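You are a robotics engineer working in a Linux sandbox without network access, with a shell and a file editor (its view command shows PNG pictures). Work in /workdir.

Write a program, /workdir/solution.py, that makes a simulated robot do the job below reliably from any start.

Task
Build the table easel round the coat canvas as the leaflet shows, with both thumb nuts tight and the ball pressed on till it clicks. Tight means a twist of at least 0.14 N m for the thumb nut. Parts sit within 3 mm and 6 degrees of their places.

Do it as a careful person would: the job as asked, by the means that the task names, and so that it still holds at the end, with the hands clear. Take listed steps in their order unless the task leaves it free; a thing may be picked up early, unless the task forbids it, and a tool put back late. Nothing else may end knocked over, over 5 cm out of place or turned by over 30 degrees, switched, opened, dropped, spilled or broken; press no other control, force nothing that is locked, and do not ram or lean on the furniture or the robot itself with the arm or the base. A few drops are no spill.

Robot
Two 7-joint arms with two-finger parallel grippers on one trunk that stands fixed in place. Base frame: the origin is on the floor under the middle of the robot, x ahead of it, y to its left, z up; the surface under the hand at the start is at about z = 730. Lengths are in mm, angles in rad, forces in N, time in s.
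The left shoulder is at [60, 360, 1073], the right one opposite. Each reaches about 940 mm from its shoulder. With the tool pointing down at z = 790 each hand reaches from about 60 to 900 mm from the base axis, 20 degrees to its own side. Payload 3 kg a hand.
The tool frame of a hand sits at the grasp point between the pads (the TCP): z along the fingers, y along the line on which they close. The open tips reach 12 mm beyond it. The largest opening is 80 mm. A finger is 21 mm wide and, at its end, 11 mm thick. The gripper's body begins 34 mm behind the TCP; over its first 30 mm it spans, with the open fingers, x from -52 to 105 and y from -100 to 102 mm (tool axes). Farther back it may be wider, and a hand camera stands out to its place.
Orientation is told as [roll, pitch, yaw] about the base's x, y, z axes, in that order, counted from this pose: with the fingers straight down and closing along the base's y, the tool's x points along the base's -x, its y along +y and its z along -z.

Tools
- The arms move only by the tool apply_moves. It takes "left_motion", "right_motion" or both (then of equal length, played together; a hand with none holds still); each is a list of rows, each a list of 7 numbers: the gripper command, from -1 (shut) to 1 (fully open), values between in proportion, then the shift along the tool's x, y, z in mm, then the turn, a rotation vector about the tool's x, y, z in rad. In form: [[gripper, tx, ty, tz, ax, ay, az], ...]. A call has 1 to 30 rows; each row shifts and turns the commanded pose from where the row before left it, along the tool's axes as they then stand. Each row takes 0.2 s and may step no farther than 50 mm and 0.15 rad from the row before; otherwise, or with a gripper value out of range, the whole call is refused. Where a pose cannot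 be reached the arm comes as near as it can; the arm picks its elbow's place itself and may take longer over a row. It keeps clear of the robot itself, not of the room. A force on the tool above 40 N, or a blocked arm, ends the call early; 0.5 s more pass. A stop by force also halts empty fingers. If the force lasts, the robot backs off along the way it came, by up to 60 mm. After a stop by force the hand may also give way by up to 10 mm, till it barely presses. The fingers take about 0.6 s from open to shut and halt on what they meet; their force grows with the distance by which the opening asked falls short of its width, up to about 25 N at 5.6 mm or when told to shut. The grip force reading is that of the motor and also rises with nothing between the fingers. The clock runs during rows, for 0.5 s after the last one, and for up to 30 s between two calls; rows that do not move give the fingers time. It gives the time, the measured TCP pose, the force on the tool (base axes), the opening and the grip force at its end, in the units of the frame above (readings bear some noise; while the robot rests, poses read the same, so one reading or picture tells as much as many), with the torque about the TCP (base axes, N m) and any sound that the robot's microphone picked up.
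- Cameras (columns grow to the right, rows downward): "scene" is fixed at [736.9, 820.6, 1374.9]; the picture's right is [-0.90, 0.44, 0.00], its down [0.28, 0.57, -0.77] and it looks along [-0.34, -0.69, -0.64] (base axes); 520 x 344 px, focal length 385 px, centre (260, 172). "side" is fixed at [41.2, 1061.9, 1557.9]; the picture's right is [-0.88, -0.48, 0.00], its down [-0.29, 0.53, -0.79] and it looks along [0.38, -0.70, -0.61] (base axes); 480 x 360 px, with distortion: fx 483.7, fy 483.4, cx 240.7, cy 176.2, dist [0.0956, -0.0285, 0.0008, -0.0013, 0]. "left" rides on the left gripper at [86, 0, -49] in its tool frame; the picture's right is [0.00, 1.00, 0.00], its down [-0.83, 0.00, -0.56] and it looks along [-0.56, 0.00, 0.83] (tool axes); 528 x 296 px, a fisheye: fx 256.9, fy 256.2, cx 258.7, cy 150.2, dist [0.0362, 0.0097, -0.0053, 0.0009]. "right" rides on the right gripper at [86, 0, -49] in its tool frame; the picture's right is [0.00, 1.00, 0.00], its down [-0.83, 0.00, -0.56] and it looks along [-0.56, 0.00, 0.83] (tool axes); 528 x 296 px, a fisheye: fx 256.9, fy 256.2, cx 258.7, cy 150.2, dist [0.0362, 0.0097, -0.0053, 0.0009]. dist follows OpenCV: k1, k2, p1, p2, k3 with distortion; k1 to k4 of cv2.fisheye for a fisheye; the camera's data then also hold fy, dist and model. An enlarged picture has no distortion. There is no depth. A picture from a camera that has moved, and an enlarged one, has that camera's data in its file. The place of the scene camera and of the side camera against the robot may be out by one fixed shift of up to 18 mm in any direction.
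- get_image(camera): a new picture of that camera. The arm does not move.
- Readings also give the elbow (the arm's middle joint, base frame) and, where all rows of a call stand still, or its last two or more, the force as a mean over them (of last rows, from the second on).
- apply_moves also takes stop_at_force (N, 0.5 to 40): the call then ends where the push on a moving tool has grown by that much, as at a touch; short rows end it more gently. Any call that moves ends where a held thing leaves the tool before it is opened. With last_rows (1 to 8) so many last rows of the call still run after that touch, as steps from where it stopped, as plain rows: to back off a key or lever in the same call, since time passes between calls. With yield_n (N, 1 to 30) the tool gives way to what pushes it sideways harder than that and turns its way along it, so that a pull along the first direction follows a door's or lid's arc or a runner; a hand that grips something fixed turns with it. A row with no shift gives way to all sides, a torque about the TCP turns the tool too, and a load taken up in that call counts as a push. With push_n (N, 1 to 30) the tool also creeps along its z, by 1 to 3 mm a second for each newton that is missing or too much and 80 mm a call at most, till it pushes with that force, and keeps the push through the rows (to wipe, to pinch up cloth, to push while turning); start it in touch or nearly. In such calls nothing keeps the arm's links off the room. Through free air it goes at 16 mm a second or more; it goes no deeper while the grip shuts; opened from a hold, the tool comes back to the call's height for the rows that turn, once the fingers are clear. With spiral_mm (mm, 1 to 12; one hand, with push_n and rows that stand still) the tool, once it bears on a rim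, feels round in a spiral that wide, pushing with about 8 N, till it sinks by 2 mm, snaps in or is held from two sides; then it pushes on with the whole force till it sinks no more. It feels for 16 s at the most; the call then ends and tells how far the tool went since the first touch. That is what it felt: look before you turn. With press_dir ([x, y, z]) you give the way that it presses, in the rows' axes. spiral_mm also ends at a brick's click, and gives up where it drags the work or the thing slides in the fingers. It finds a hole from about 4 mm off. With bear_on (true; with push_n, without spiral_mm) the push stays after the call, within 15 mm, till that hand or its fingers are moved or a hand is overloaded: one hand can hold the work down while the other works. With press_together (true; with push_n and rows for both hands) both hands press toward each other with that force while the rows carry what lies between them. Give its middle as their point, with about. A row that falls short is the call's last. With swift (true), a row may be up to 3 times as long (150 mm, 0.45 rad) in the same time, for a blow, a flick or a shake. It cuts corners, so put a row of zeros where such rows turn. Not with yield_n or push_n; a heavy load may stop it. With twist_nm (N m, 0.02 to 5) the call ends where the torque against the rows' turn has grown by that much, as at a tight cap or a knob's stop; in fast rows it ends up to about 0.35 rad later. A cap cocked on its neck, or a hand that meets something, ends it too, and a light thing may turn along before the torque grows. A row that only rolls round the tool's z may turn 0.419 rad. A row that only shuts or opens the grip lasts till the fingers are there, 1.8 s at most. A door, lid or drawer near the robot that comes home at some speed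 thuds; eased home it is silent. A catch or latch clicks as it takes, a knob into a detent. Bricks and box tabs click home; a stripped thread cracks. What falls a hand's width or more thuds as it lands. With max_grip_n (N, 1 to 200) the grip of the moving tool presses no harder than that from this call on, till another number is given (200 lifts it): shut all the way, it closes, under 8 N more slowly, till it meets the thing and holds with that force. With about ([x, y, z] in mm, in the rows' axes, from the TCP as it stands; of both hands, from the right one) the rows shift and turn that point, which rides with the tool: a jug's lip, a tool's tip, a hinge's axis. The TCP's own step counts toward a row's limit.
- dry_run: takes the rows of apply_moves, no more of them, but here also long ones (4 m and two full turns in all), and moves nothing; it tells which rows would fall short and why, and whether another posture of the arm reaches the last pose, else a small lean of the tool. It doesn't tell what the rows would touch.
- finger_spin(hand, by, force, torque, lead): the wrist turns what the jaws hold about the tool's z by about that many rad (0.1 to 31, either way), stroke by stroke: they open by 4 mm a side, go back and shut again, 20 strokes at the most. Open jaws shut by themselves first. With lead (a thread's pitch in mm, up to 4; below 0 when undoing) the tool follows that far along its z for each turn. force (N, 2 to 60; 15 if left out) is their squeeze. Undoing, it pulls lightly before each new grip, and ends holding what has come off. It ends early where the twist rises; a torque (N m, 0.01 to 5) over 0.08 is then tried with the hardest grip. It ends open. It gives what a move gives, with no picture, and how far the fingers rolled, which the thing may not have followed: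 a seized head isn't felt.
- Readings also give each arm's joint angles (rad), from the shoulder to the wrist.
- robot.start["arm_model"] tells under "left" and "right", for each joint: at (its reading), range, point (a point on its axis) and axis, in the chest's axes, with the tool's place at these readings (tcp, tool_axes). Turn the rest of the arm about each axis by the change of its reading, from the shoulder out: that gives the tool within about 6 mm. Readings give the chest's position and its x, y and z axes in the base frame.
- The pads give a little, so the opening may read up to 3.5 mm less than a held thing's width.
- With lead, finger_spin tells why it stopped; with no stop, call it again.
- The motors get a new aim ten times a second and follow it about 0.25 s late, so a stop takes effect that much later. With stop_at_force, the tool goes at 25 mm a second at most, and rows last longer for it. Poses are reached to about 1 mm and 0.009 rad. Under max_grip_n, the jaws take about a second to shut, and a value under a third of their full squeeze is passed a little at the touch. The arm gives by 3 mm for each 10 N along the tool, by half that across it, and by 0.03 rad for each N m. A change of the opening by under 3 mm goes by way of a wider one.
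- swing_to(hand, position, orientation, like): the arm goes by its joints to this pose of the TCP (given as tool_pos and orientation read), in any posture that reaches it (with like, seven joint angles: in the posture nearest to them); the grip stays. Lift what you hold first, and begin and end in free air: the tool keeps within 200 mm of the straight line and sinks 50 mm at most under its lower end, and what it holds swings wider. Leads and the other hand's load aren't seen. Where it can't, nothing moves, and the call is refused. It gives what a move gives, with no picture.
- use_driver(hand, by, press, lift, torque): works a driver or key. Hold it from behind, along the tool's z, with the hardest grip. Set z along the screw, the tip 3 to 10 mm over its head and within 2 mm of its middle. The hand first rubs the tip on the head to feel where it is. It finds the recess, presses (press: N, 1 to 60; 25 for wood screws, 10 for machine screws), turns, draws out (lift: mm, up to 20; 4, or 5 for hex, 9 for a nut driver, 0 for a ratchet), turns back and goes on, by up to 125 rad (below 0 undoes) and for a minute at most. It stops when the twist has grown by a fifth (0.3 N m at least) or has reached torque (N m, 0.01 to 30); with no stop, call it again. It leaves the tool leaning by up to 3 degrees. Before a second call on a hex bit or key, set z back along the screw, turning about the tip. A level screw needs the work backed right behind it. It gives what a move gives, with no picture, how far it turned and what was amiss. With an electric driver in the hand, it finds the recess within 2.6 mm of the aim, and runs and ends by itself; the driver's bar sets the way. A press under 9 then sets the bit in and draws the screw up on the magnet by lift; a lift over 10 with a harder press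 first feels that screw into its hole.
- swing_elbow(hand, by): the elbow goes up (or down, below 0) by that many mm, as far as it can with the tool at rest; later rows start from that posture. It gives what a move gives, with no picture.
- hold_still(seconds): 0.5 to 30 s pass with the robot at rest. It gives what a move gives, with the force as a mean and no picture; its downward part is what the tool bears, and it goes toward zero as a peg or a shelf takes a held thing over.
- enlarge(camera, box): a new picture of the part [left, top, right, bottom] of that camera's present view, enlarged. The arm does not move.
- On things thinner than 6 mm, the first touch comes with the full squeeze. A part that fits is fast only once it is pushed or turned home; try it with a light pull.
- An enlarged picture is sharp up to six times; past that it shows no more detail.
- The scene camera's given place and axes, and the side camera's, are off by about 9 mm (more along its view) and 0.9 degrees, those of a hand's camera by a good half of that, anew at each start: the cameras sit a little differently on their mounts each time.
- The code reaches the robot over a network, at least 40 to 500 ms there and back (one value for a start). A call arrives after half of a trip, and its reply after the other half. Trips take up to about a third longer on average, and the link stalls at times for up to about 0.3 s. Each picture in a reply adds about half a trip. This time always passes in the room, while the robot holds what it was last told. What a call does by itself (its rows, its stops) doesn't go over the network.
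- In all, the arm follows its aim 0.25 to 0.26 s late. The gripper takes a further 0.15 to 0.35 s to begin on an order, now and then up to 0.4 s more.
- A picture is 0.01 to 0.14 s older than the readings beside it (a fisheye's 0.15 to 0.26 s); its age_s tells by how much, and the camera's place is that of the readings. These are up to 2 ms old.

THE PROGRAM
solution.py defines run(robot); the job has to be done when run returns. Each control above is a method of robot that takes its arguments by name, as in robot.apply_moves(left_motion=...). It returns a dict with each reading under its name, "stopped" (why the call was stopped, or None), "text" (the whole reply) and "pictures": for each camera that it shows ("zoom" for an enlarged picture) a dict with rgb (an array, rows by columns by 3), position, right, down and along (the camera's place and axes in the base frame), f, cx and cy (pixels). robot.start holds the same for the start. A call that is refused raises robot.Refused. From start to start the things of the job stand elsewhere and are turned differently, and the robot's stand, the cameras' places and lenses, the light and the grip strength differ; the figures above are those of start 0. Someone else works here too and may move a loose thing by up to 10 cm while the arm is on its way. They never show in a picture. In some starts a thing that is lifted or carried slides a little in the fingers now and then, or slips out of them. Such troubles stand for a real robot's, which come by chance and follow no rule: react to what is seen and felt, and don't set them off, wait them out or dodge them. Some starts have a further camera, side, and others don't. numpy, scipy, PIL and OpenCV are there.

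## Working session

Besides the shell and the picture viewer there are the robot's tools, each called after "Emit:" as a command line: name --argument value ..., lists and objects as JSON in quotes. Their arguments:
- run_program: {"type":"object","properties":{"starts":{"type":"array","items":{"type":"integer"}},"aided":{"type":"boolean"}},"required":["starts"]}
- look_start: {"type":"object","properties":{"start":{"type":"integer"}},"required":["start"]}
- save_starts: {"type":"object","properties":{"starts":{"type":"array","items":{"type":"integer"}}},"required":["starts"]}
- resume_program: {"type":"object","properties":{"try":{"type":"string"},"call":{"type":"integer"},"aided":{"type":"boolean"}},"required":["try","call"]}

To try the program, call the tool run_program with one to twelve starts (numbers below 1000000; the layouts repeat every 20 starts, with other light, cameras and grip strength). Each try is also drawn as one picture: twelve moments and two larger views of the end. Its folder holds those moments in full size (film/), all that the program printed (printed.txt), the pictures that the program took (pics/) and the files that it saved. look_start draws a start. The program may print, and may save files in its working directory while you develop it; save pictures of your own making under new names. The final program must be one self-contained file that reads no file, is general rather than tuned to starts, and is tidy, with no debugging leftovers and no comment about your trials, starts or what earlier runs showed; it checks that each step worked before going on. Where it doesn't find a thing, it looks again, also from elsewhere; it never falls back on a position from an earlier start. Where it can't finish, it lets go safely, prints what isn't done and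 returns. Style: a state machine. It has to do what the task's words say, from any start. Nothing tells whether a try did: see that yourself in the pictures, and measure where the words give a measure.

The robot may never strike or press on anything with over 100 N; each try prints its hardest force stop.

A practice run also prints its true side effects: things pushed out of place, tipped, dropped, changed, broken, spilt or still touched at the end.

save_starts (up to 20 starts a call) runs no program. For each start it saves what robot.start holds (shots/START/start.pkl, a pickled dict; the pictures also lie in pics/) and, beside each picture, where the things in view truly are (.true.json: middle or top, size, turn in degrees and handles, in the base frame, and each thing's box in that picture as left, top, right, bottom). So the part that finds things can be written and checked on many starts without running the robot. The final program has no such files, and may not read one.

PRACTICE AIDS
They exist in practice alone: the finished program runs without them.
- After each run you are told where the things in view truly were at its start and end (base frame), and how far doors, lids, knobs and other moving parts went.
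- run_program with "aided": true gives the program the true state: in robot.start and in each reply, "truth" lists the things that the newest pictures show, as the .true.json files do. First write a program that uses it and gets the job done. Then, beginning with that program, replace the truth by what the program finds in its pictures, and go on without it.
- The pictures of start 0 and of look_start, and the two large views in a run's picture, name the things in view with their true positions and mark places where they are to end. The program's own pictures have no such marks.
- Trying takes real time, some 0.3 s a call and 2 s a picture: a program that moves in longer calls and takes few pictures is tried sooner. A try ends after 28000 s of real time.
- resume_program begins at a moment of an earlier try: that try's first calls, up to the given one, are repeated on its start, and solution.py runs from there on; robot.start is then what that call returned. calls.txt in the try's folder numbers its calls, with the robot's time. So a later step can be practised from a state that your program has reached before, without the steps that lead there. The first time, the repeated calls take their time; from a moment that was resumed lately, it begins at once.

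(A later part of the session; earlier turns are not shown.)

```bash
cd /workdir; cat src/d_arms.py src/e_world.py
```

```text
# ---------------------------------------------------------------------------
# The arms: their reach, their outline, and their commands
# ---------------------------------------------------------------------------

SIDES = ('left', 'right')
TOOL_DOWN = np.diag([-1.0, 1.0, -1.0])
MOUNT = frame((86.2, 0, -48.6), tool_frame((0, 0, 0), (-0.5636, 0, 0.8260), (-0.8260, 0, -0.5636))[:3, :3])
LENS = (257.0, np.array([258.7, 150.2]), np.array([528, 296]))    # focal length, centre, size
FINGER_TIP, FINGER_HALF = 12.0, 10.5


class Trouble(Exception):
    """A step did not work out."""


class Dropped(Trouble):
    """The held part has left the fingers."""


@functools.lru_cache(maxsize=None)
def hand_boxes(opening):
    """The hand as boxes in tool axes: middles and half sizes. The first eight are the fingers."""
    spans = [((-FINGER_HALF, FINGER_HALF), sorted((side * (opening / 2 + inner), side * (opening / 2 + outer))), z)
             for side in (-1, 1)
             for inner, outer, z in ((0, 11, (0, FINGER_TIP)), (0, 14, (-9, 0)), (3, 19, (-20, -9)),
                                     (5, 25, (-36, -20)))]
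    spans += [((-21, 21), (-101, 102), (-60, -35)), ((-27, 27), (-101, 102), (-112, -60)),
              ((-44, 44), (-92, 92), (-152, -110)), ((-52, -27), (-18, 18), (-83, -45))]
    spans += [(x, (-5, 5), z) for x, z in (((27, 45), (-100, -84)), ((45, 62), (-93, -76)), ((62, 80), (-85, -68)))]
    spans += [(x, (-14, 14), z) for x, z in (((84, 97), (-84, -50)), ((74, 103), (-80, -59)), ((74, 109), (-76, -67)))]
    spans = np.array(spans, float)
    return spans.mean(2), (spans[..., 1] - spans[..., 0]) / 2


def box_corners(middles, halves):
    signs = np.array(list(itertools.product((-1, 1), repeat=3)))
    return middles[:, None] + signs * halves[:, None]


def box_distance(points, middles, halves):
    """Each point's distance from the nearest of the boxes; below 0 inside."""
    out = np.abs(points[:, None] - middles) - halves
    return (np.sqrt((np.maximum(out, 0) ** 2).sum(2)) + np.minimum(out.max(2), 0)).min(1)


@functools.lru_cache(maxsize=None)
def hand_shape(opening):
    shape = Shape()
    for corners in box_corners(*hand_boxes(opening)):
        shape.solid(corners)
    return shape.done(spacing=7.0)


@functools.lru_cache(maxsize=None)
def finger_shape(opening):
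    """The fingers, a little enlarged, as they screen the hand's own camera."""
    shape = Shape()
    middles, halves = hand_boxes(opening)
    for corners in box_corners(middles[:8], halves[:8] + (0, 1, 0)):
        shape.solid(corners)
    return shape.done(spacing=30.0)


class Chain:
    """One arm's joints, for many postures at a time."""

    def __init__(self, model, chest):
        self.at = np.array(model['at'])
        self.low, self.high = np.array(model['range']).T
        self.points = apply(chest, model['point'])
        self.axes = unit(model['axis']) @ chest[:3, :3].T
        self.tool = chest @ frame(model['tcp'], np.array(model['tool_axes']).T)
        self.skews = np.array([np.cross(np.eye(3), a) for a in self.axes])

    def forward(self, q):
        """Tool poses, and the points and axes of the joints."""
        q = np.atleast_2d(q) - self.at
        R, t = np.tile(np.eye(3), (len(q), 1, 1)), np.zeros((len(q), 3))
        points, axes = [], []
        for angle, point, axis, K in zip(q.T, self.points, self.axes, self.skews):
            points.append(R @ point + t)
            axes.append(R @ axis)
            R = R @ (np.eye(3) + np.sin(angle)[:, None, None] * K
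                     + (1 - np.cos(angle))[:, None, None] * (K @ K))
            t = points[-1] - R @ point
        T = np.tile(np.eye(4), (len(q), 1, 1))
        T[:, :3, :3], T[:, :3, 3] = R @ self.tool[:3, :3], R @ self.tool[:3, 3] + t
        return T, np.stack(points, 1), np.stack(axes, 1)

    def _guess(self, targets):
        """An elbow-up posture that faces each target, with the hand rolled to suit."""
        q = np.tile([0, 0.1, 0, 1.9, 0, 1.1, -0.8], (len(targets), 1))
        out = targets[:, :3, 3] - 200 * targets[:, :3, 2] - self.points[0]
        q[:, 0] = np.arctan2(out[:, 1], out[:, 0]) * np.sign(self.axes[0, 2])
        T, _, axes = self.forward(q)
        D = T[:, :3, :3].transpose(0, 2, 1) @ targets[:, :3, :3]
        roll = np.arctan2(D[:, 1, 0] - D[:, 0, 1], D[:, 0, 0] + D[:, 1, 1])
        q[:, 6] += roll * np.sign((axes[:, 6] * T[:, :3, 2]).sum(1))
        q[:, 6] = (q[:, 6] + np.pi) % (2 * np.pi) - np.pi
        return q

    def solve(self, targets, start=None):
        """Joint angles for the poses, and how much strain each means (inf: out of reach)."""
        targets = np.reshape(targets, (-1, 4, 4))
        q = self._guess(targets) if start is None else np.array(np.broadcast_to(start, (len(targets), 7)))
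        middle, half = (self.high + self.low) / 2, (self.high - self.low) / 2
        for i in range(40):
            q = np.clip(q, self.low + 0.03, self.high - 0.03)
            T, points, axes = self.forward(q)
            error = np.hstack([(targets[:, :3, 3] - T[:, :3, 3]) / 300, Rotation.from_matrix(
                targets[:, :3, :3] @ T[:, :3, :3].transpose(0, 2, 1)).as_rotvec()])
            size = np.linalg.norm(error, axis=1)
            if i == 39 or (i > 15 and size.max() < 1e-3):
                break
            J = np.concatenate([np.cross(axes, T[:, None, :3, 3] - points) / 300, axes], 2)
            pull = -(0.15 * q * [0, 0, 1, 0, 0.15, 0, 0] + 0.3 * ((q - middle) / half) ** 15) * (i < 28)
            wanted = error / np.maximum(1, size / 0.4)[:, None] - np.einsum('nji,nj->ni', J, pull)
            damped = J.transpose(0, 2, 1) @ J + 0.002 * np.eye(6)
            q = q + pull + (J @ np.linalg.solve(damped, wanted[..., None]))[..., 0]
        room = np.minimum(q - self.low, self.high - q)
        strain = ((np.maximum(0, 1 - room / 0.35) ** 2).sum(1) * 3 + 0.25 * q[:, 2] ** 2 + 0.08 * q[:, 4] ** 2
                  + 6 * np.maximum(0, 0.95 - q[:, 3]) ** 2 + 2 * np.maximum(0, 0.35 - q[:, 5]) ** 2)
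        return q, np.where(size < 2e-3, strain, np.inf)

    def links(self, q):
        """Balls that cover the arm up to the hand: middles and radii."""
        T, points, _ = self.forward(q)
        shoulder, bend, elbow, wrist, last = points[0, [1, 2, 3, 4, 6]]
        back = T[0, :3, 2]
        pieces = [(shoulder, bend, 5, 75), (elbow, wrist, 10, 62),
                  (wrist, last - 112 * back, 4, 52), (last - 112 * back, last - 45 * back, 4, 47)]
        middles = np.vstack([np.linspace(a, b, n) for a, b, n, _ in pieces])
        return middles, np.concatenate([np.full(n, r) for _, _, n, r in pieces])


class Arm:
    """One arm with its gripper and camera."""

    def __init__(self, rig, side):
        self.rig, self.side = rig, side
        self.outward = Y if side == 'left' else -Y
        self.chain = Chain(rig.start['arm_model'][side],
                           frame(rig.start['chest position'], np.array(rig.start['chest axes']).T))
        self.camera = Camera()
        self.held, self.grasp = None, None    # the part in the fingers, and the tool's pose in its axes
        self.read(rig.start)
        self.aim, self.doubt = self.pose, 0.3    # the commanded pose as far as known, and its variance
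        self.grip = 1.0

    def read(self, reply):
        R = Rotation.from_euler('xyz', reply[self.side + '_orientation']).as_matrix() @ TOOL_DOWN
        self.pose = frame(reply[self.side + '_tool_pos'], R)
        self.q = np.array(reply[self.side + '_joint angles'])
        self.force = np.array(reply[self.side + '_ft_force'])
        self.opening = reply[self.side + '_opening']
        if self.held:
            self.held.pose = self.pose @ inv(self.grasp)

    def rows(self, poses, pace=45.0, turn_pace=0.14):
        rows, last = [], self.aim
        for pose in poses:
            distance, angle = gap(last, pose)
            n, first = int(np.ceil(max(distance / pace, angle / turn_pace, 1e-6))), last
            for i in range(n):
                following = between(first, pose, (i + 1) / n)
                step, last = inv(last) @ following, following
                rows.append([self.grip, *map(float, step[:3, 3]), *map(float, rotvec(step))])
        return rows

    def send(self, rows, **options):
        """Play rows, and keep track of the commanded pose."""
        reply = self.rig.call('apply_moves', **{self.side + '_motion': rows}, **options)
        start, stopped = self.aim, reply['stopped']
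        for row in rows:
            self.aim = self.aim @ frame(row[1:4], rot(row[4:]))
        if stopped and "row's line" in stopped:
            line = self.aim[:3, 3] - start[:3, 3]
            self.aim = between(start, self.aim, (self.pose[:3, 3] - start[:3, 3]) @ line / (line @ line + 1e-9))
        elif stopped or 'push_n' in options or 'yield_n' in options:
            self.aim, self.doubt = self.pose, 1.0
        if stopped and self.held and self.opening < 2.5:
            raise Dropped(f'the {self.held.kind} slipped out of the fingers')
        return reply

    def follow(self, poses, pace=45.0, **options):
        """Play poses one after the other; gives why the arm stopped early, or None."""
        rows = self.rows(poses, pace)
        for i in range(0, len(rows), 30):
            stopped = self.send(rows[i:i + 30], **options)['stopped']
            if stopped:
                return stopped
        return None

    def move(self, *poses, pace=45.0):
        """Go through free air. The hand lands a little off its aim, the more so the faster it went."""
        self.doubt += (0.002 * gap(self.aim, poses[-1])[0]) ** 2 + 0.01
        stopped = self.follow(poses, pace)
        if stopped:
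            raise Trouble(f'the {self.side} arm was stopped: {stopped}')
        distance, angle = gap(self.pose, self.aim)
        scatter = 0.5 + 0.045 * pace
        if distance > 5 * scatter + 3 or angle > 0.05:
            raise Trouble(f'the {self.side} arm fell short by {distance:.0f} mm and {angle:.2f} rad')
        gain = self.doubt / (self.doubt + scatter ** 2)
        self.aim = frame(between(self.aim, self.pose, gain)[:3, 3], between(self.aim, self.pose, 0.1)[:3, :3])
        self.doubt *= 1 - gain

    def feel(self, pose, force, pace=5.0):
        """Go slowly and straight to a pose; tells whether a push of that force ended it first."""
        return bool(self.follow([pose], pace, stop_at_force=force))

    def reaches(self, poses):
        """Ask the robot whether it could play these poses from where it is."""
        rows = self.rows(poses[::-1 - len(poses) // 24][::-1], 400.0, 0.8)
        try:
            return 'short' not in self.rig.robot.dry_run(**{self.side + '_motion': rows[:30]})['text']
        except self.rig.robot.Refused:
            return True

    def set_opening(self, width, **options):
        self.grip = float(np.clip(width / 40 - 1, -1, 1))
        self.send([[self.grip, 0, 0, 0, 0, 0, 0]], **options)

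    def picture(self, point, size):
        """An enlarged picture of about size mm round a point."""
        self.rig.come_to_rest()
        focal, centre, frame_size = LENS
        q = apply(inv(self.pose @ MOUNT @ self.camera.offset), point)
        off = max(np.hypot(q[0], q[1]), 1e-6)
        angle = np.arctan2(off, q[2])
        middle = centre + focal * angle * (1 + 0.036 * angle ** 2) * q[:2] / off
        half = float(np.clip(focal * np.arctan(size / 2 / np.linalg.norm(q)), 30, 147))
        middle = np.clip(middle, half, frame_size - half)
        box = [int(v) for v in (*(middle - half), *(middle + half))]
        picture = self.rig.robot.enlarge(camera=self.side, box=box)['pictures']['zoom']
        view = View(picture, self.camera)
        self.pose = view.given @ inv(MOUNT)
        if self.held:
            self.held.pose = self.pose @ inv(self.grasp)
        view.screens = [((finger_shape if arm is self else hand_shape)(round(arm.opening)), arm.pose)
                        for arm in self.rig.arms]
        return view


class Rig:
    """Both arms, kept up to date with each reply of the robot."""

    def __init__(self, robot):
        self.robot, self.start = robot, robot.start
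        self.arms = [Arm(self, side) for side in SIDES]
        self.resting = True

    def other(self, arm):
        return self.arms[arm is self.arms[0]]

    def call(self, tool, **arguments):
        try:
            reply = getattr(self.robot, tool)(**arguments)
        except self.robot.Refused as refusal:
            raise Trouble(f'{tool} was refused: {refusal}') from None
        for arm in self.arms:
            arm.read(reply)
        self.resting = tool == 'hold_still'
        return reply

    def come_to_rest(self):
        """Pictures are older than their readings, so the arms must have stood for a moment."""
        if not self.resting:
            self.call('hold_still', seconds=0.6)
# ---------------------------------------------------------------------------
# What stands where, and how an arm gets about between it
# ---------------------------------------------------------------------------

TABLE_HEIGHT = 730.0
FAR = 40.0                 # clearances are not told apart beyond this


class Thing:
    """Something in the room, with its best known pose."""

    def __init__(self, kind, pose):
        self.kind, self.pose = kind, pose
        self.built_in = kind in ('mat', 'room', 'leaflet', 'box')

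    @property
    def shape(self):
        return SHAPES[self.kind]

    @property
    def centre(self):
        return apply(self.pose, self.shape.centre)


class World:
    """The table with all that has been found on it."""

    def __init__(self):
        self.things = []
        self.mat = None

    def floor(self, points):
        """The height of the mat or the table under the points."""
        points = np.asarray(points, float)
        if not self.mat:
            return np.full(points.shape[:-1], TABLE_HEIGHT + MAT_THICKNESS)
        off_mat = (np.abs(apply(inv(self.mat.pose), points)[..., :2]) > MAT_HALF).any(-1)
        return self.mat.pose[2, 3] - MAT_THICKNESS * off_mat

    def on_table(self, points):
        local = apply(inv(self.mat.pose), points)[..., :2]
        return ((local > TABLE[0] + 2) & (local < TABLE[1] - 2)).all(-1)

    def add(self, kind, pose):
        self.things.append(Thing(kind, pose))
        return self.things[-1]

    def loose(self):
        return [thing for thing in self.things if not thing.built_in]

    def solids(self, *but):
        return [(thing.shape, thing.pose) for thing in self.things if thing not in but]


class Space:
    """What one arm has to keep clear of at the moment."""

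    def __init__(self, world, arm, but=(), more=(), alone=False, around=None):
        self.world, self.arm = world, arm
        other = arm.rig.other(arm)
        solids = [*world.solids(arm.held, *but), *more]
        self.balls, self.radii = np.zeros((0, 3)), np.zeros(0)
        if not alone:
            solids.append((hand_shape(round(other.opening)), other.pose))
            self.balls, self.radii = other.chain.links(other.q)
        self.cloud = np.vstack([np.zeros((1, 3))] + [apply(T, shape.cloud) for shape, T in solids])
        self.tree = cKDTree(self.cloud, balanced_tree=False)
        if around:
            self.cloud = self.cloud[np.linalg.norm(self.cloud - around[0], axis=1) < around[1]]

    def height(self, poses, opening):
        """How far the hand's lowest point is over the table, for one pose or many."""
        corners = box_corners(*hand_boxes(round(opening))).reshape(-1, 3)
        corners = corners @ np.swapaxes(poses[..., :3, :3], -1, -2) + poses[..., None, :3, 3]
        return (corners[..., 2] - self.world.floor(corners)).min(-1)

    def hand(self, pose, opening, far=FAR):
        """The hand's distance from all but the table."""
        boxes, back = hand_boxes(round(opening)), inv(pose)
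        near = self.cloud
        for axis, middle, half in ((2, -70, 82), (0, 29, 81), (1, 0, 102)):
            near = near[np.abs(near @ back[axis, :3] + back[axis, 3] - middle) < half + far]
        near = apply(back, near)
        return min(box_distance(near, *boxes).min(initial=far),
                   (box_distance(apply(back, self.balls), *boxes) - self.radii).min(initial=far))

    def load(self, shape, pose):
        """A carried part's distance from other things, and its height over the table."""
        points = apply(pose, shape.cloud[::1 + len(shape.cloud) // 250])
        distance = min(self.tree.query(points, distance_upper_bound=FAR)[0].min(), FAR)
        return distance, (points[:, 2] - self.world.floor(points)).min()

    def links(self, q):
        """The arm's distance from everything."""
        balls, radii = self.arm.chain.links(q)
        apart = np.linalg.norm(balls[:, None] - self.balls, axis=2) - radii[:, None] - self.radii
        return min((self.tree.query(balls, distance_upper_bound=120)[0] - radii).min(), apart.min(initial=FAR),
                   (balls[:, 2] - radii - self.world.floor(balls)).min())

    def room(self, pose, q):
        """Distance from things and height over the table, of the arm as it is loaded now."""
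        arm = self.arm
        room = np.array([min(self.hand(pose, arm.opening), self.links(q)), self.height(pose, arm.opening)])
        if arm.held:
            room = np.minimum(room, self.load(arm.held.shape, pose @ inv(arm.grasp)))
        return room


def joint_path(arm, postures, goal):
    """Tool poses and postures along straight moves of the joints, ending just at goal."""
    chain, steps = arm.chain, [postures[0]]
    for a, b in zip(postures, postures[1:]):
        probe = chain.forward(np.linspace(a, b, 9))[0]
        size = max(max(d / 38, angle / 0.125) for d, angle in map(gap, probe, probe[1:]))
        steps += list(np.linspace(a, b, int(8 * size) + 2)[1:])
    poses = chain.forward(np.array(steps))[0]
    first, last = inv(poses[0]) @ arm.pose, inv(poses[-1]) @ goal
    return [T @ between(first, last, s) for T, s in zip(poses, np.linspace(0, 1, len(poses)))], steps


def routes(arm, goal):
    """Lists of poses to go by on the way to goal, the plainest first."""
    start, shoulder = arm.pose, arm.chain.points[1]
    yield []

    def raised(pose, height, inward=0.0):
        offset = inward * unit((shoulder - pose[:3, 3]) * (1, 1, 0))
        return shifted(pose, offset + max(height - pose[2, 3], 0) * Z)

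    low, high = sorted((start[2, 3], goal[2, 3]))
    heights = sorted({high, high + 50, *(h for h in (900, 980, 1060, 1130, 1200) if h > high + 80)})
    for height in heights:
        yield [raised(start, height), raised(goal, height)]
        for inward in (90, 200):
            yield [raised(start, height, inward), raised(goal, height, inward)]
    for height, back in itertools.product(heights[1:], (60, 130)):
        out, into = start @ frame(-back * Z), goal @ frame(-back * Z)
        yield [out, raised(out, height, back), raised(into, height, back), into]
    rest = rest_pose(arm)
    for lift in (0, 60, 140):
        yield [shifted(start, lift * Z), rest, shifted(goal, lift * Z)]


def rest_pose(arm):
    return frame((340, 0, TABLE_HEIGHT + 420) + 450 * arm.outward, TOOL_DOWN)


def plan_travel(world, arm, goal):
    """The poses and postures of a clear way to goal, or None."""
    space = Space(world, arm)
    (last,), (strain,) = arm.chain.solve(goal)
    if np.isinf(strain):
        return None
    ends = [(pose, space.room(pose, q)) for pose, q in ((arm.pose, arm.q), (goal, last))]

    def clear(pose, q, wanted):
        for end, room in ends:
            distance, angle = gap(end, pose)
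            wanted = np.minimum(wanted, room - 2 + 0.2 * max(distance - 20, 0))
        return (space.room(pose, q) >= wanted).all()

    for wanted in ((30, 65), (14, 45)):
        for route in routes(arm, goal):
            postures = [arm.q, last]
            if route:
                starts = [arm.q if 2 * i < len(route) else last for i in range(len(route))]
                between_them, strains = arm.chain.solve(np.array(route), np.array(starts))
                if strains.max() > strain + 3:
                    continue
                postures = [arm.q, *between_them, last]
            poses, steps = joint_path(arm, postures, goal)
            order = np.argsort(np.arange(len(poses)) % 4, kind='stable')
            if all(clear(poses[i], steps[i], np.array(wanted)) for i in order):
                return poses, steps
    return None


def travel(world, arm, goal):
    """Take the hand to a pose through free air."""
    distance, angle = gap(arm.pose, goal)
    if distance < 2 and angle < 0.015:
        return
    way = plan_travel(world, arm, goal)
    if not way:
        raise Trouble(f'the {arm.side} arm finds no clear way')
    arm.move(*way[0][1:])


def park(world, arm):
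    travel(world, arm, rest_pose(arm))


@functools.lru_cache(maxsize=None)
def view_stations(elevations):
    """Camera poses at unit distance that look at the origin."""
    stations = []
    for elevation, azimuth, roll in itertools.product(elevations, range(0, 360, 24), (-35, 0, 35)):
        a, e = azimuth * DEG, elevation * DEG
        along = np.array([np.cos(a) * np.cos(e), np.sin(a) * np.cos(e), -np.sin(e)])
        aside = np.clip((elevation - 56) * 0.4, -5, 12) * DEG
        stations.append(tool_frame(-along, along, Z) @ turn(roll * DEG * Z) @ turn(-aside * X))
    return np.array(stations)


def go_and_see(world, arm, points, distance, dislike, but=(), more=(), elevations=(84, 68, 54, 41, 29)):
    """Take the hand's camera to where it sees the points well; tells whether it got there.

    dislike gives a cost for each direction from the points to the camera.
    """
    middle = points.mean(0)
    cameras = np.vstack([view_stations(elevations)] * 2)
    directions = cameras[:, :3, 3].copy()
    stretch = np.repeat((1.0, 1.45), len(cameras) // 2)
    cameras[:, :3, 3] = middle + distance * stretch[:, None] * directions
    poses = cameras @ inv(MOUNT @ arm.camera.offset)
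    postures, strains = arm.chain.solve(poses)
    costs = strains + dislike(directions) + 1.2 * (stretch - 1) + 0.12 * np.abs(postures - arm.q).max(1)
    space, other = Space(world, arm, more=more), arm.rig.other(arm)
    screens = [*world.solids(*but), (hand_shape(round(other.opening)), other.pose)]
    good = []
    for i in np.argsort(costs):
        if np.isinf(costs[i]) or (len(good) > 3 and costs[i] > sorted(good)[1][0]):
            break
        if (space.room(poses[i], postures[i]) > (28, 55)).all():
            good.append((costs[i] + 4 * screened(cameras[i, :3, 3], points, screens).mean(), i))
    for _, i in sorted(good)[:8]:
        way = plan_travel(world, arm, poses[i])
        if way and arm.reaches(way[0][1:]):
            arm.move(*way[0][1:])
            return True
    return False
```

```bash
cd /workdir; cat src/c_vision.py src/g_scout.py
```

```text
# ---------------------------------------------------------------------------
# Pictures, and fitting a shape's edges to them
# ---------------------------------------------------------------------------

class Camera:
    """How a hand's camera differs from what the robot states of it."""

    def __init__(self):
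        self.offset, self.stretch = np.eye(4), 0.0


class View:
    """An undistorted picture with its camera's pose (x right, y down, z along)."""

    def __init__(self, picture, camera):
        self.rgb, self.camera = np.asarray(picture['rgb']), camera
        self.middle = np.array([picture['cx'], picture['cy']], float)
        self.given, self.given_f = camera_pose(picture), float(picture['f'])
        self.size = np.array(self.rgb.shape[1::-1])
        self.screens = []
        self._cache = {}
        self.correct()

    def correct(self):
        self.pose, self.f = self.given @ self.camera.offset, self.given_f * (1 + self.camera.stretch)

    def relative_to(self, carrier):
        """The same picture, told in the axes of something that moves."""
        other = copy.copy(self)
        other.pose = inv(carrier) @ self.pose
        other.screens = [(shape, inv(carrier) @ T) for shape, T in self.screens]
        return other

    @property
    def eye(self):
        return self.pose[:3, 3]

    def project(self, points):
        q = (np.asarray(points, float) - self.eye) @ self.pose[:3, :3]
        return self.f * q[..., :2] / np.maximum(q[..., 2:], 1.0) + self.middle

    def project_sheet(self, points):
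        """The same for an array of rows and columns, but faster."""
        K = np.array([[self.f, 0, self.middle[0]], [0, self.f, self.middle[1]], [0, 0, 1]])
        q = cv2.transform(points.astype(np.float32), K @ inv(self.pose)[:3])
        return q[..., :2] / np.maximum(q[..., 2:], 1)

    def ray(self, pixels):
        xy = (np.asarray(pixels, float) - self.middle) / self.f
        return np.concatenate([xy, np.ones_like(xy[..., :1])], -1) @ self.pose[:3, :3].T

    def at_height(self, pixels, z):
        ray = self.ray(pixels)
        return self.eye + ray * (z - self.eye[2]) / ray[..., 2:]

    def scale(self, point):
        """Pixels to the mm at a point."""
        return self.f / max((point - self.eye) @ self.pose[:3, 2], 20.0)

    def contains(self, pixels, margin=0):
        inside = (pixels >= margin) & (pixels <= self.size - 1 - margin)
        return inside[..., 0] & inside[..., 1]

    def hidden(self, points, others=()):
        """Which points lie behind the hands or the other things."""
        return screened(self.eye, points, [*self.screens, *others])

    def tones(self, blur):
        """The picture as smoothed logarithms, with colour counting above brightness."""
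        if blur not in self._cache:
            log = np.log(cv2.GaussianBlur(self.rgb.astype(np.float32), (0, 0), blur) + 25)
            grey = log.mean(2, keepdims=True)
            self._cache[blur] = grey + 2.0 * (log - grey)
        return self._cache[blur]


def screened(eye, points, solids):
    """Which points cannot be seen from eye for the solids, a list of (shape, pose)."""
    hidden = np.zeros(len(points), bool)
    rays = points - eye
    for shape, T in solids if len(points) else ():
        centre = apply(T, shape.centre) - eye
        s = np.clip(rays @ centre / (rays ** 2).sum(1), 0, 1)
        near = np.linalg.norm(s[:, None] * rays - centre, axis=1) < shape.radius
        if near.any():
            back = inv(T)
            hidden[near] |= shape.blocks(apply(back, eye), apply(back, points[near]))
    return hidden


def camera_pose(picture):
    axes = np.column_stack([picture['right'], picture['down'], picture['along']])
    u, _, vt = np.linalg.svd(axes.astype(float))
    return frame(picture['position'], u @ vt)


def sample(image, pixels):
    pixels = pixels.astype(np.float32)
    return cv2.remap(image, pixels[..., 0], pixels[..., 1], cv2.INTER_LINEAR,
                     borderMode=cv2.BORDER_REPLICATE)


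def visible_edges(shape, pose, view, others=()):
    """A shape's edge points in a view: in its own axes, as pixels, and their normals."""
    centre = apply(pose, shape.centre)
    if not view.contains(view.project(centre), -2 * shape.radius * view.scale(centre)):
        return np.zeros((0, 3)), np.zeros((0, 2)), np.zeros((0, 2))
    points, tangents = shape.edges(apply(inv(pose), view.eye))
    world = apply(pose, points)
    pixels = view.project(world)
    along = view.project(world + tangents @ pose[:3, :3].T) - pixels
    keep = view.contains(pixels, 3) & (np.linalg.norm(along, axis=1) > 0.25 * view.scale(pose[:3, 3]))
    keep[keep] = ~view.hidden(world[keep], others)
    along = unit(along[keep])
    return points[keep], pixels[keep], np.column_stack([-along[:, 1], along[:, 0]])


def nearest_edges(view, pixels, normals, reach):
    """Offset (pixels) and strength of the picture's edge across each point."""
    step = max(0.7, reach / 10)
    k = np.arange(-np.ceil(reach / step) - 2, np.ceil(reach / step) + 3) * step
    image = view.tones(0.6 if step < 1 else 1.0 if step < 2 else 1.8)
    across = pixels[:, None] + k[None, :, None] * normals[:, None]
    along = max(1.5, step) * np.column_stack([normals[:, 1], -normals[:, 0]])[:, None]
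    profile = sum(sample(image, across + s * along) for s in (-1, 0, 1)) / 3
    change = np.linalg.norm(profile[:, 2:] - profile[:, :-2], axis=2)
    left, mid, right = change[:, :-2], change[:, 1:-1], change[:, 2:]
    merit = np.sqrt(mid) * np.exp(-0.5 * (k[2:-2] / reach) ** 2) * ((mid >= left) & (mid >= right))
    rows, best = np.arange(len(pixels)), merit.argmax(1)
    a, b, c = left[rows, best], mid[rows, best], right[rows, best]
    offset = k[2:-2][best] + step * np.clip(0.5 * (c - a) / np.maximum(2 * b - a - c, 1e-6), -0.5, 0.5)
    return offset, np.where(merit[rows, best] > 0, np.clip((b - 0.025) / 0.15, 0, 1), 0)


def pixel_rates(view, world, normals):
    """How far each pixel moves along its normal for a shift of its point."""
    q = (world - view.eye) @ view.pose[:3, :3]
    slope = -(normals * q[:, :2]).sum(1) / q[:, 2]
    return (view.f / q[:, 2:] * np.column_stack([normals, slope])) @ view.pose[:3, :3].T


def nudge(pose, centre, step):
    """Shift a pose by step[:3] and turn it about centre by step[3:]."""
    R = rot(step[3:])
    return frame(R @ (pose[:3, 3] - centre) + centre + step[:3], R @ pose[:3, :3])


def robust_step(J, residual, weight, spread, prior, drift):
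    """Weighted least squares that pays little heed to outliers."""
    step = np.zeros(J.shape[1])
    for _ in range(4):
        w = weight / (1 + ((residual - J @ step) / spread) ** 2)
        step = np.linalg.solve((J.T * w) @ J + prior, (J.T * w) @ residual - prior @ drift)
    return step


def fit(shape, pose, views, reaches=(4, 2.5, 1.5, 1, 0.6, 0.6), sigma=(10, 10, 10, 0.3, 0.3, 0.3),
        others=()):
    """Move a pose till the shape's edges lie on those of the views.

    reaches: how far (mm) edges are sought in each round; sigma: how far the
    pose is expected to be off along and about the three axes, or its certainty.
    """
    first = pose
    prior = sigma if np.ndim(sigma) == 2 else certainty(sigma)
    for reach in reaches:
        centre = apply(pose, shape.centre)
        J, residual, weight = [], [], []
        for view in views:
            points, pixels, normals = visible_edges(shape, pose, view, others)
            if len(points):
                scale = view.scale(centre)
                offset, strength = nearest_edges(view, pixels, normals, max(reach * scale, 1.5))
                world = apply(pose, points)
                rates = pixel_rates(view, world, normals) / scale
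                J.append(np.hstack([rates, np.cross(world - centre, rates)]))
                residual.append(offset / scale)
                weight.append(strength / (0.3 ** 2 + scale ** -2))
        if not J:
            break
        drift = np.r_[centre - apply(first, shape.centre), rotvec(pose @ inv(first))]
        pose = nudge(pose, centre, robust_step(np.vstack(J), np.concatenate(residual),
                                               np.concatenate(weight), 0.35 * reach, prior, drift))
    return pose


def agreement(shape, pose, views, others=(), within=0.5):
    """The share of a shape's visible edges that the views bear out, and their number."""
    found = []
    for view in views:
        points, pixels, normals = visible_edges(shape, pose, view, others)
        if len(points):
            near = max(within * view.scale(apply(pose, shape.centre)), 1.2)
            offset, strength = nearest_edges(view, pixels, normals, 1.5 * near)
            found.append(np.sqrt(strength) * np.exp(-0.5 * (offset / near) ** 2))
    found = np.concatenate(found) if found else np.zeros(0)
    return found.sum() / (len(found) + 3), len(found)


def certainty(sigma, thing=None, axes=None):
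    """The weights of a pose's six errors, from how large they may be along and about some axes."""
    A = np.eye(6)
    if axes is not None:
        A[:3, 3:] = np.cross(axes[:3, 3] - thing.centre, np.eye(3))
        A = np.kron(np.eye(2), axes[:3, :3].T) @ A
    return A.T @ np.diag(1 / np.square(sigma, dtype=float)) @ A


def adjust(things, views, reaches, slack, screens):
    """Fit the poses of things and the errors of the views' cameras together.

    things maps each thing to the certainty of its pose; slack tells how far a
    camera's place, direction and scale may be off; screens are things that hide others.
    """
    cameras = list(dict.fromkeys(view.camera for view in views))
    column = {key: 7 * i for i, key in enumerate([*cameras, *things])}
    prior = block_diag(*[np.diag(np.repeat(slack, (3, 3, 1)) ** -2.0)] * len(cameras),
                       *[block_diag(weights, 1) for weights in things.values()])
    drift = np.zeros(len(prior))
    for reach in reaches:
        J, residual, weight = [np.zeros((0, len(prior)))], [[]], [[]]
        for view, thing in itertools.product(views, things):
            others = [(other.shape, other.pose) for other in screens if other is not thing]
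            points, pixels, normals = visible_edges(thing.shape, thing.pose, view, others)
            if not len(points):
                continue
            world, scale, R = apply(thing.pose, points), view.scale(thing.centre), view.pose[:3, :3]
            offset, strength = nearest_edges(view, pixels, normals, max(reach * scale, 1.5))
            rates = pixel_rates(view, world, normals) / scale
            rows, i, j = np.zeros((len(points), len(prior))), column[view.camera], column[thing]
            rows[:, i:i + 6] = -np.hstack([rates @ R, np.cross(world - view.eye, rates) @ R])
            rows[:, i + 6] = ((pixels - view.middle) * normals).sum(1) / scale
            rows[:, j:j + 6] = np.hstack([rates, np.cross(world - thing.centre, rates)])
            J.append(rows)
            residual.append(offset / scale)
            weight.append(strength / (0.6 ** 2 + scale ** -2))
        step = robust_step(np.vstack(J), np.concatenate(residual), np.concatenate(weight), 0.4 * reach, prior, drift)
        drift += step
        steps = dict(zip(column, step.reshape(-1, 7)))
        for camera in cameras:
            camera.offset = camera.offset @ frame(steps[camera][:3], rot(steps[camera][3:6]))
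            camera.stretch += steps[camera][6]
        for view in views:
            view.correct()
        for thing in things:
            thing.pose = nudge(thing.pose, thing.centre, steps[thing][:6])


def calibrate(things, views, reaches):
    """Find how the cameras really sit on the hands, from pictures of things at rest."""
    flat = {thing: 1e-5 if thing.kind in ('mat', 'box') else 0.03 for thing in things}
    adjust({thing: certainty((20, 20, 20, tilt, tilt, 0.1)) for thing, tilt in flat.items()}, views, reaches,
           (6, 0.012, 0.002), [thing for thing in things if thing.kind == 'box'])


def compare(things, views, screens):
    """Measure how things lie to each other, letting each picture be a little off as a whole."""
    for view in views:
        view.camera = copy.copy(view.camera)
    adjust(things, views, (2, 1.5, 1, 1, 0.7, 0.7), (0.4, 0.002, 0.001), screens)


def best_fit(shape, starts, views, others, sigma):
    """The best of the fits from several starting poses, and its agreement."""
    fits = [fit(shape, pose, views, (4, 3, 2, 1.5, 1), sigma, others) for pose in starts]
    shares = [agreement(shape, pose, views, others, 0.7)[0] for pose in fits]
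    return fits[np.argmax(shares)], max(shares)
# ---------------------------------------------------------------------------
# Looking about with the hands' cameras
# ---------------------------------------------------------------------------

LOOSE = ('upright', 'upright', 'peg', 'peg', 'ledge', 'rail', 'nut', 'nut', 'mast', 'clamp', 'ball',
         'drawer', 'pot', 'brush')
CANVAS_STAND = frame((130, -275, 0))                   # on the mat
# Where the cameras stand over the mat, for each hand.
STATIONS = (((-240, 170), (-10, 170), (-130, -40)), ((-240, -300), (-10, -310), (-130, -140)))


def direction(azimuth, elevation):
    """From a thing toward a viewer; azimuth 0 is the robot's side of it (degrees)."""
    a, e = azimuth * DEG, elevation * DEG
    return np.array([-np.cos(a) * np.cos(e), np.sin(a) * np.cos(e), np.sin(e)])


def outline_points(thing):
    return apply(thing.pose, thing.shape.cloud[::1 + len(thing.shape.cloud) // 40])


class Scout:
    """Finds the things on the table and keeps their poses up to date."""

    def __init__(self, rig, world):
        self.rig, self.world = rig, world
        self.box = None
        self.sweeps = 0

    def take_turn(self, arm):
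        """Send the other arm out of the way."""
        park(self.world, self.rig.other(arm))
        return arm

    def nearer_arm(self, point):
        return min(self.rig.arms, key=lambda arm: np.linalg.norm(arm.chain.points[1] - point))

    def first_look(self):
        """Find the mat from high up."""
        world, views = self.world, []
        for arm in self.rig.arms:
            arm.move(shifted(arm.pose, 60 * Z))
        for ahead, aside in ((400, 260), (500, 340), (300, 200)):
            for arm in self.rig.arms[::-1]:
                travel(world, arm, frame((ahead, 0, TABLE_HEIGHT + 500) + aside * arm.outward, TOOL_DOWN)
                       @ turn(0.1 * Y))
            for arm, y in itertools.product(self.rig.arms, (-260, 260)):
                views.append(arm.picture(arm.pose[:3, 3] * (1, 1, 0) + (220, y, TABLE_HEIGHT), 900))
            pose = find_mat(views)
            if pose is not None:
                world.mat = world.add('mat', pose)
                world.add('room', pose)
                return views
        raise Trouble('the work mat is not in sight')

    def sweep(self):
        """Pictures of the whole table, from other places each time."""
        views, phase = [], 2.4 * self.sweeps
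        stray = 70 * min(self.sweeps, 1) * np.array([np.cos(phase), np.sin(phase)])
        self.sweeps += 1
        for arm, stations in zip(self.rig.arms, STATIONS):
            self.take_turn(arm)
            for station in stations:
                pose = frame(apply(self.world.mat.pose, (*(station + stray), 400)) + 86 * X, TOOL_DOWN) @ turn(0.12 * Y)
                inward = unit((arm.chain.points[1] - pose[:3, 3]) * (1, 1, 0))
                choices = [shifted(pose, d * inward) for d in range(0, 400, 15)]
                pose = choices[np.argmin(np.maximum(arm.chain.solve(np.array(choices))[1], 1.0))]
                if plan_travel(self.world, arm, pose):
                    travel(self.world, arm, pose)
                    views += [arm.picture(pose[:3, 3] + (50, y, -400), 470) for y in (-170, 170)]
        return views

    def table_area(self):
        return apply(self.world.mat.pose, (70, -110, 0)), (300, 560)

    def find_fixed(self, views):
        """The leaflet, the canvas and the box."""
        world, mat = self.world, self.world.mat.pose
        leaflet = find_print('leaflet', views, mat @ frame((240, 0, -MAT_THICKNESS)), (72, 150, 21))[1]
        canvas = self.find_canvas(views, mat @ CANVAS_STAND)
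        known = [(SHAPES['leaflet'], leaflet)] + [(SHAPES['canvas'], canvas)] * (canvas is not None)
        found = find_parts(world, ['box'], views, known, *self.table_area())
        if canvas is None or not found:
            return False
        world.add('leaflet', leaflet)
        world.add('canvas', canvas)
        self.box = world.add('box', level(found[0][1]))
        return True

    @staticmethod
    def find_canvas(views, expected):
        for reach in ((6, 6, 0), (126, 126, 45)):
            score, pose = find_print('canvas', views, expected, reach)
            if score > 0.5:
                return pose
        return None

    def box_views(self, arm):
        """Pictures of the box from all round, which tell how the camera sits on the hand."""
        views = []
        for azimuth, elevation in ((-60, 50), (0, 30), (60, 50), (0, 84)):
            wish = direction(azimuth, elevation)
            if go_and_see(self.world, arm, outline_points(self.box), 270,
                          lambda directions: 3 * np.linalg.norm(directions - wish, axis=1), but=[self.box]):
                views.append(arm.picture(self.box.centre, 290))
        return views

    def survey(self):
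        """Find everything, and calibrate the cameras on it."""
        world = self.world
        first, views = self.first_look(), []
        for _ in range(3):
            views += self.sweep()
            calibrate([world.mat], views, (16, 12, 10, 8, 6, 4, 3, 2))
            for view in first:
                view.correct()
            if self.find_fixed(views + first):
                break
        else:
            raise Trouble('the box or the canvas is not in sight')
        for arm in self.rig.arms[::-1]:
            views += self.box_views(self.take_turn(arm))
        calibrate([world.mat, self.box], views, (10, 8, 6, 5, 4, 3, 3, 2, 2, 1.5))
        self.add_found(views, *self.table_area())
        sturdy = [part for part in world.loose() if MATERIAL.get(part.kind) == 'beech']
        calibrate([world.mat, self.box, *sturdy], views, (3, 2, 2, 1.5, 1, 1))
        self.search_blind_spots(views)

    def known(self, *but):
        """The solids that hide or explain parts of a picture."""
        return [(thing.shape, thing.pose) for thing in self.world.things
                if thing not in but and thing.kind not in ('mat', 'room')]

    def missing(self):
        return list((Counter(LOOSE) - Counter(thing.kind for thing in self.world.things)).elements())

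    def add_found(self, views, middle, half):
        for kind, pose in find_parts(self.world, self.missing(), views, self.known(), middle, half):
            self.world.add(kind, pose)

    def search_blind_spots(self, views):
        """While parts are missing, look at the places that the views show worst."""
        world, (middle, half) = self.world, self.table_area()
        spots = middle + [(x, y, 0) for x in range(-half[0], half[0], 20) for y in range(-half[1], half[1], 20)]
        reach = np.min([np.linalg.norm(spots - arm.chain.points[1], axis=1) for arm in self.rig.arms], 0)
        spots = spots[world.on_table(spots) & (reach < 900)] + 6 * Z
        spots = spots[~screened(middle + 1e5 * Z, spots, self.known())]
        shown = np.linalg.norm(spots - self.box.centre, axis=1) / 400
        for _ in range(4):
            if not self.missing():
                return
            for view in views:
                seen = view.contains(view.project(spots), 10) & ~view.hidden(spots, self.known())
                shown += seen * unit(view.eye - spots)[:, 2] ** 2
            patch = np.linalg.norm(spots - spots[shown.argmin()], axis=1) < 80
            shown[patch] += 1.5
            views = self.look_round(spots[patch], 300, 260)
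            self.add_found(views, spots[patch].mean(0), (130, 130))

    def look_round(self, points, size, distance, but=()):
        """Two pictures of some points, from well separated directions if the hand gets there."""
        views, middle = [], points.mean(0)
        arm = self.take_turn(self.nearer_arm(middle))

        def dislike(directions):
            cost = 0.4 * np.abs(directions[:, 2] - (0.9 if views else 0.62))
            return cost + sum(5 * np.maximum(directions @ unit(view.eye - middle) - 0.62, 0) for view in views)

        for _ in range(2):
            if go_and_see(self.world, arm, points, distance, dislike, but, elevations=(84, 68, 54, 41)):
                views.append(arm.picture(middle, size))
        return views

    def inspect(self, part):
        """Look closely at a loose part and renew its pose; gives the views, or None if it is gone."""
        radius = part.shape.radius
        views = self.look_round(outline_points(part), 2 * radius + 50, max(170, 2.6 * radius), [part])
        if part.kind == 'canvas':
            pose = self.find_canvas(views, part.pose)
            found = [] if pose is None else [('canvas', pose)]
        else:
            kinds = ['peg', 'nut'] if MATERIAL[part.kind] == 'brass' else [part.kind]
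            found = find_parts(self.world, kinds, views, self.known(part), part.centre, (radius + 30,) * 2, part)
        if not found:
            return None
        before = part.centre
        part.kind, part.pose = found[0]
        return views if np.linalg.norm(part.centre - before) < 15 else self.inspect(part)

    def look_for(self, part):
        """Forget where a part was, and search round that place."""
        self.world.things.remove(part)
        middle = np.r_[part.centre[:2], self.world.floor(part.centre)]
        patch = middle + [(x, y, 10) for x in range(-90, 91, 45) for y in range(-90, 91, 45)]
        self.add_found(self.look_round(patch, 420, 330), middle, (190, 190))

    def find(self, kind, near):
        """A loose part of a kind, freshly seen, with the views of it."""
        for _ in range(6):
            parts = [part for part in self.world.loose() if part.kind == kind]
            if not parts:
                views = self.sweep()
                self.add_found(views, *self.table_area())
                self.search_blind_spots(views)
                continue
            part = min(parts, key=lambda part: np.linalg.norm(part.centre - near))
            views = self.inspect(part)
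            if not views:
                self.look_for(part)
            elif part.kind == kind:
                return part, views
        raise Trouble(f'no {kind} is in sight')
```

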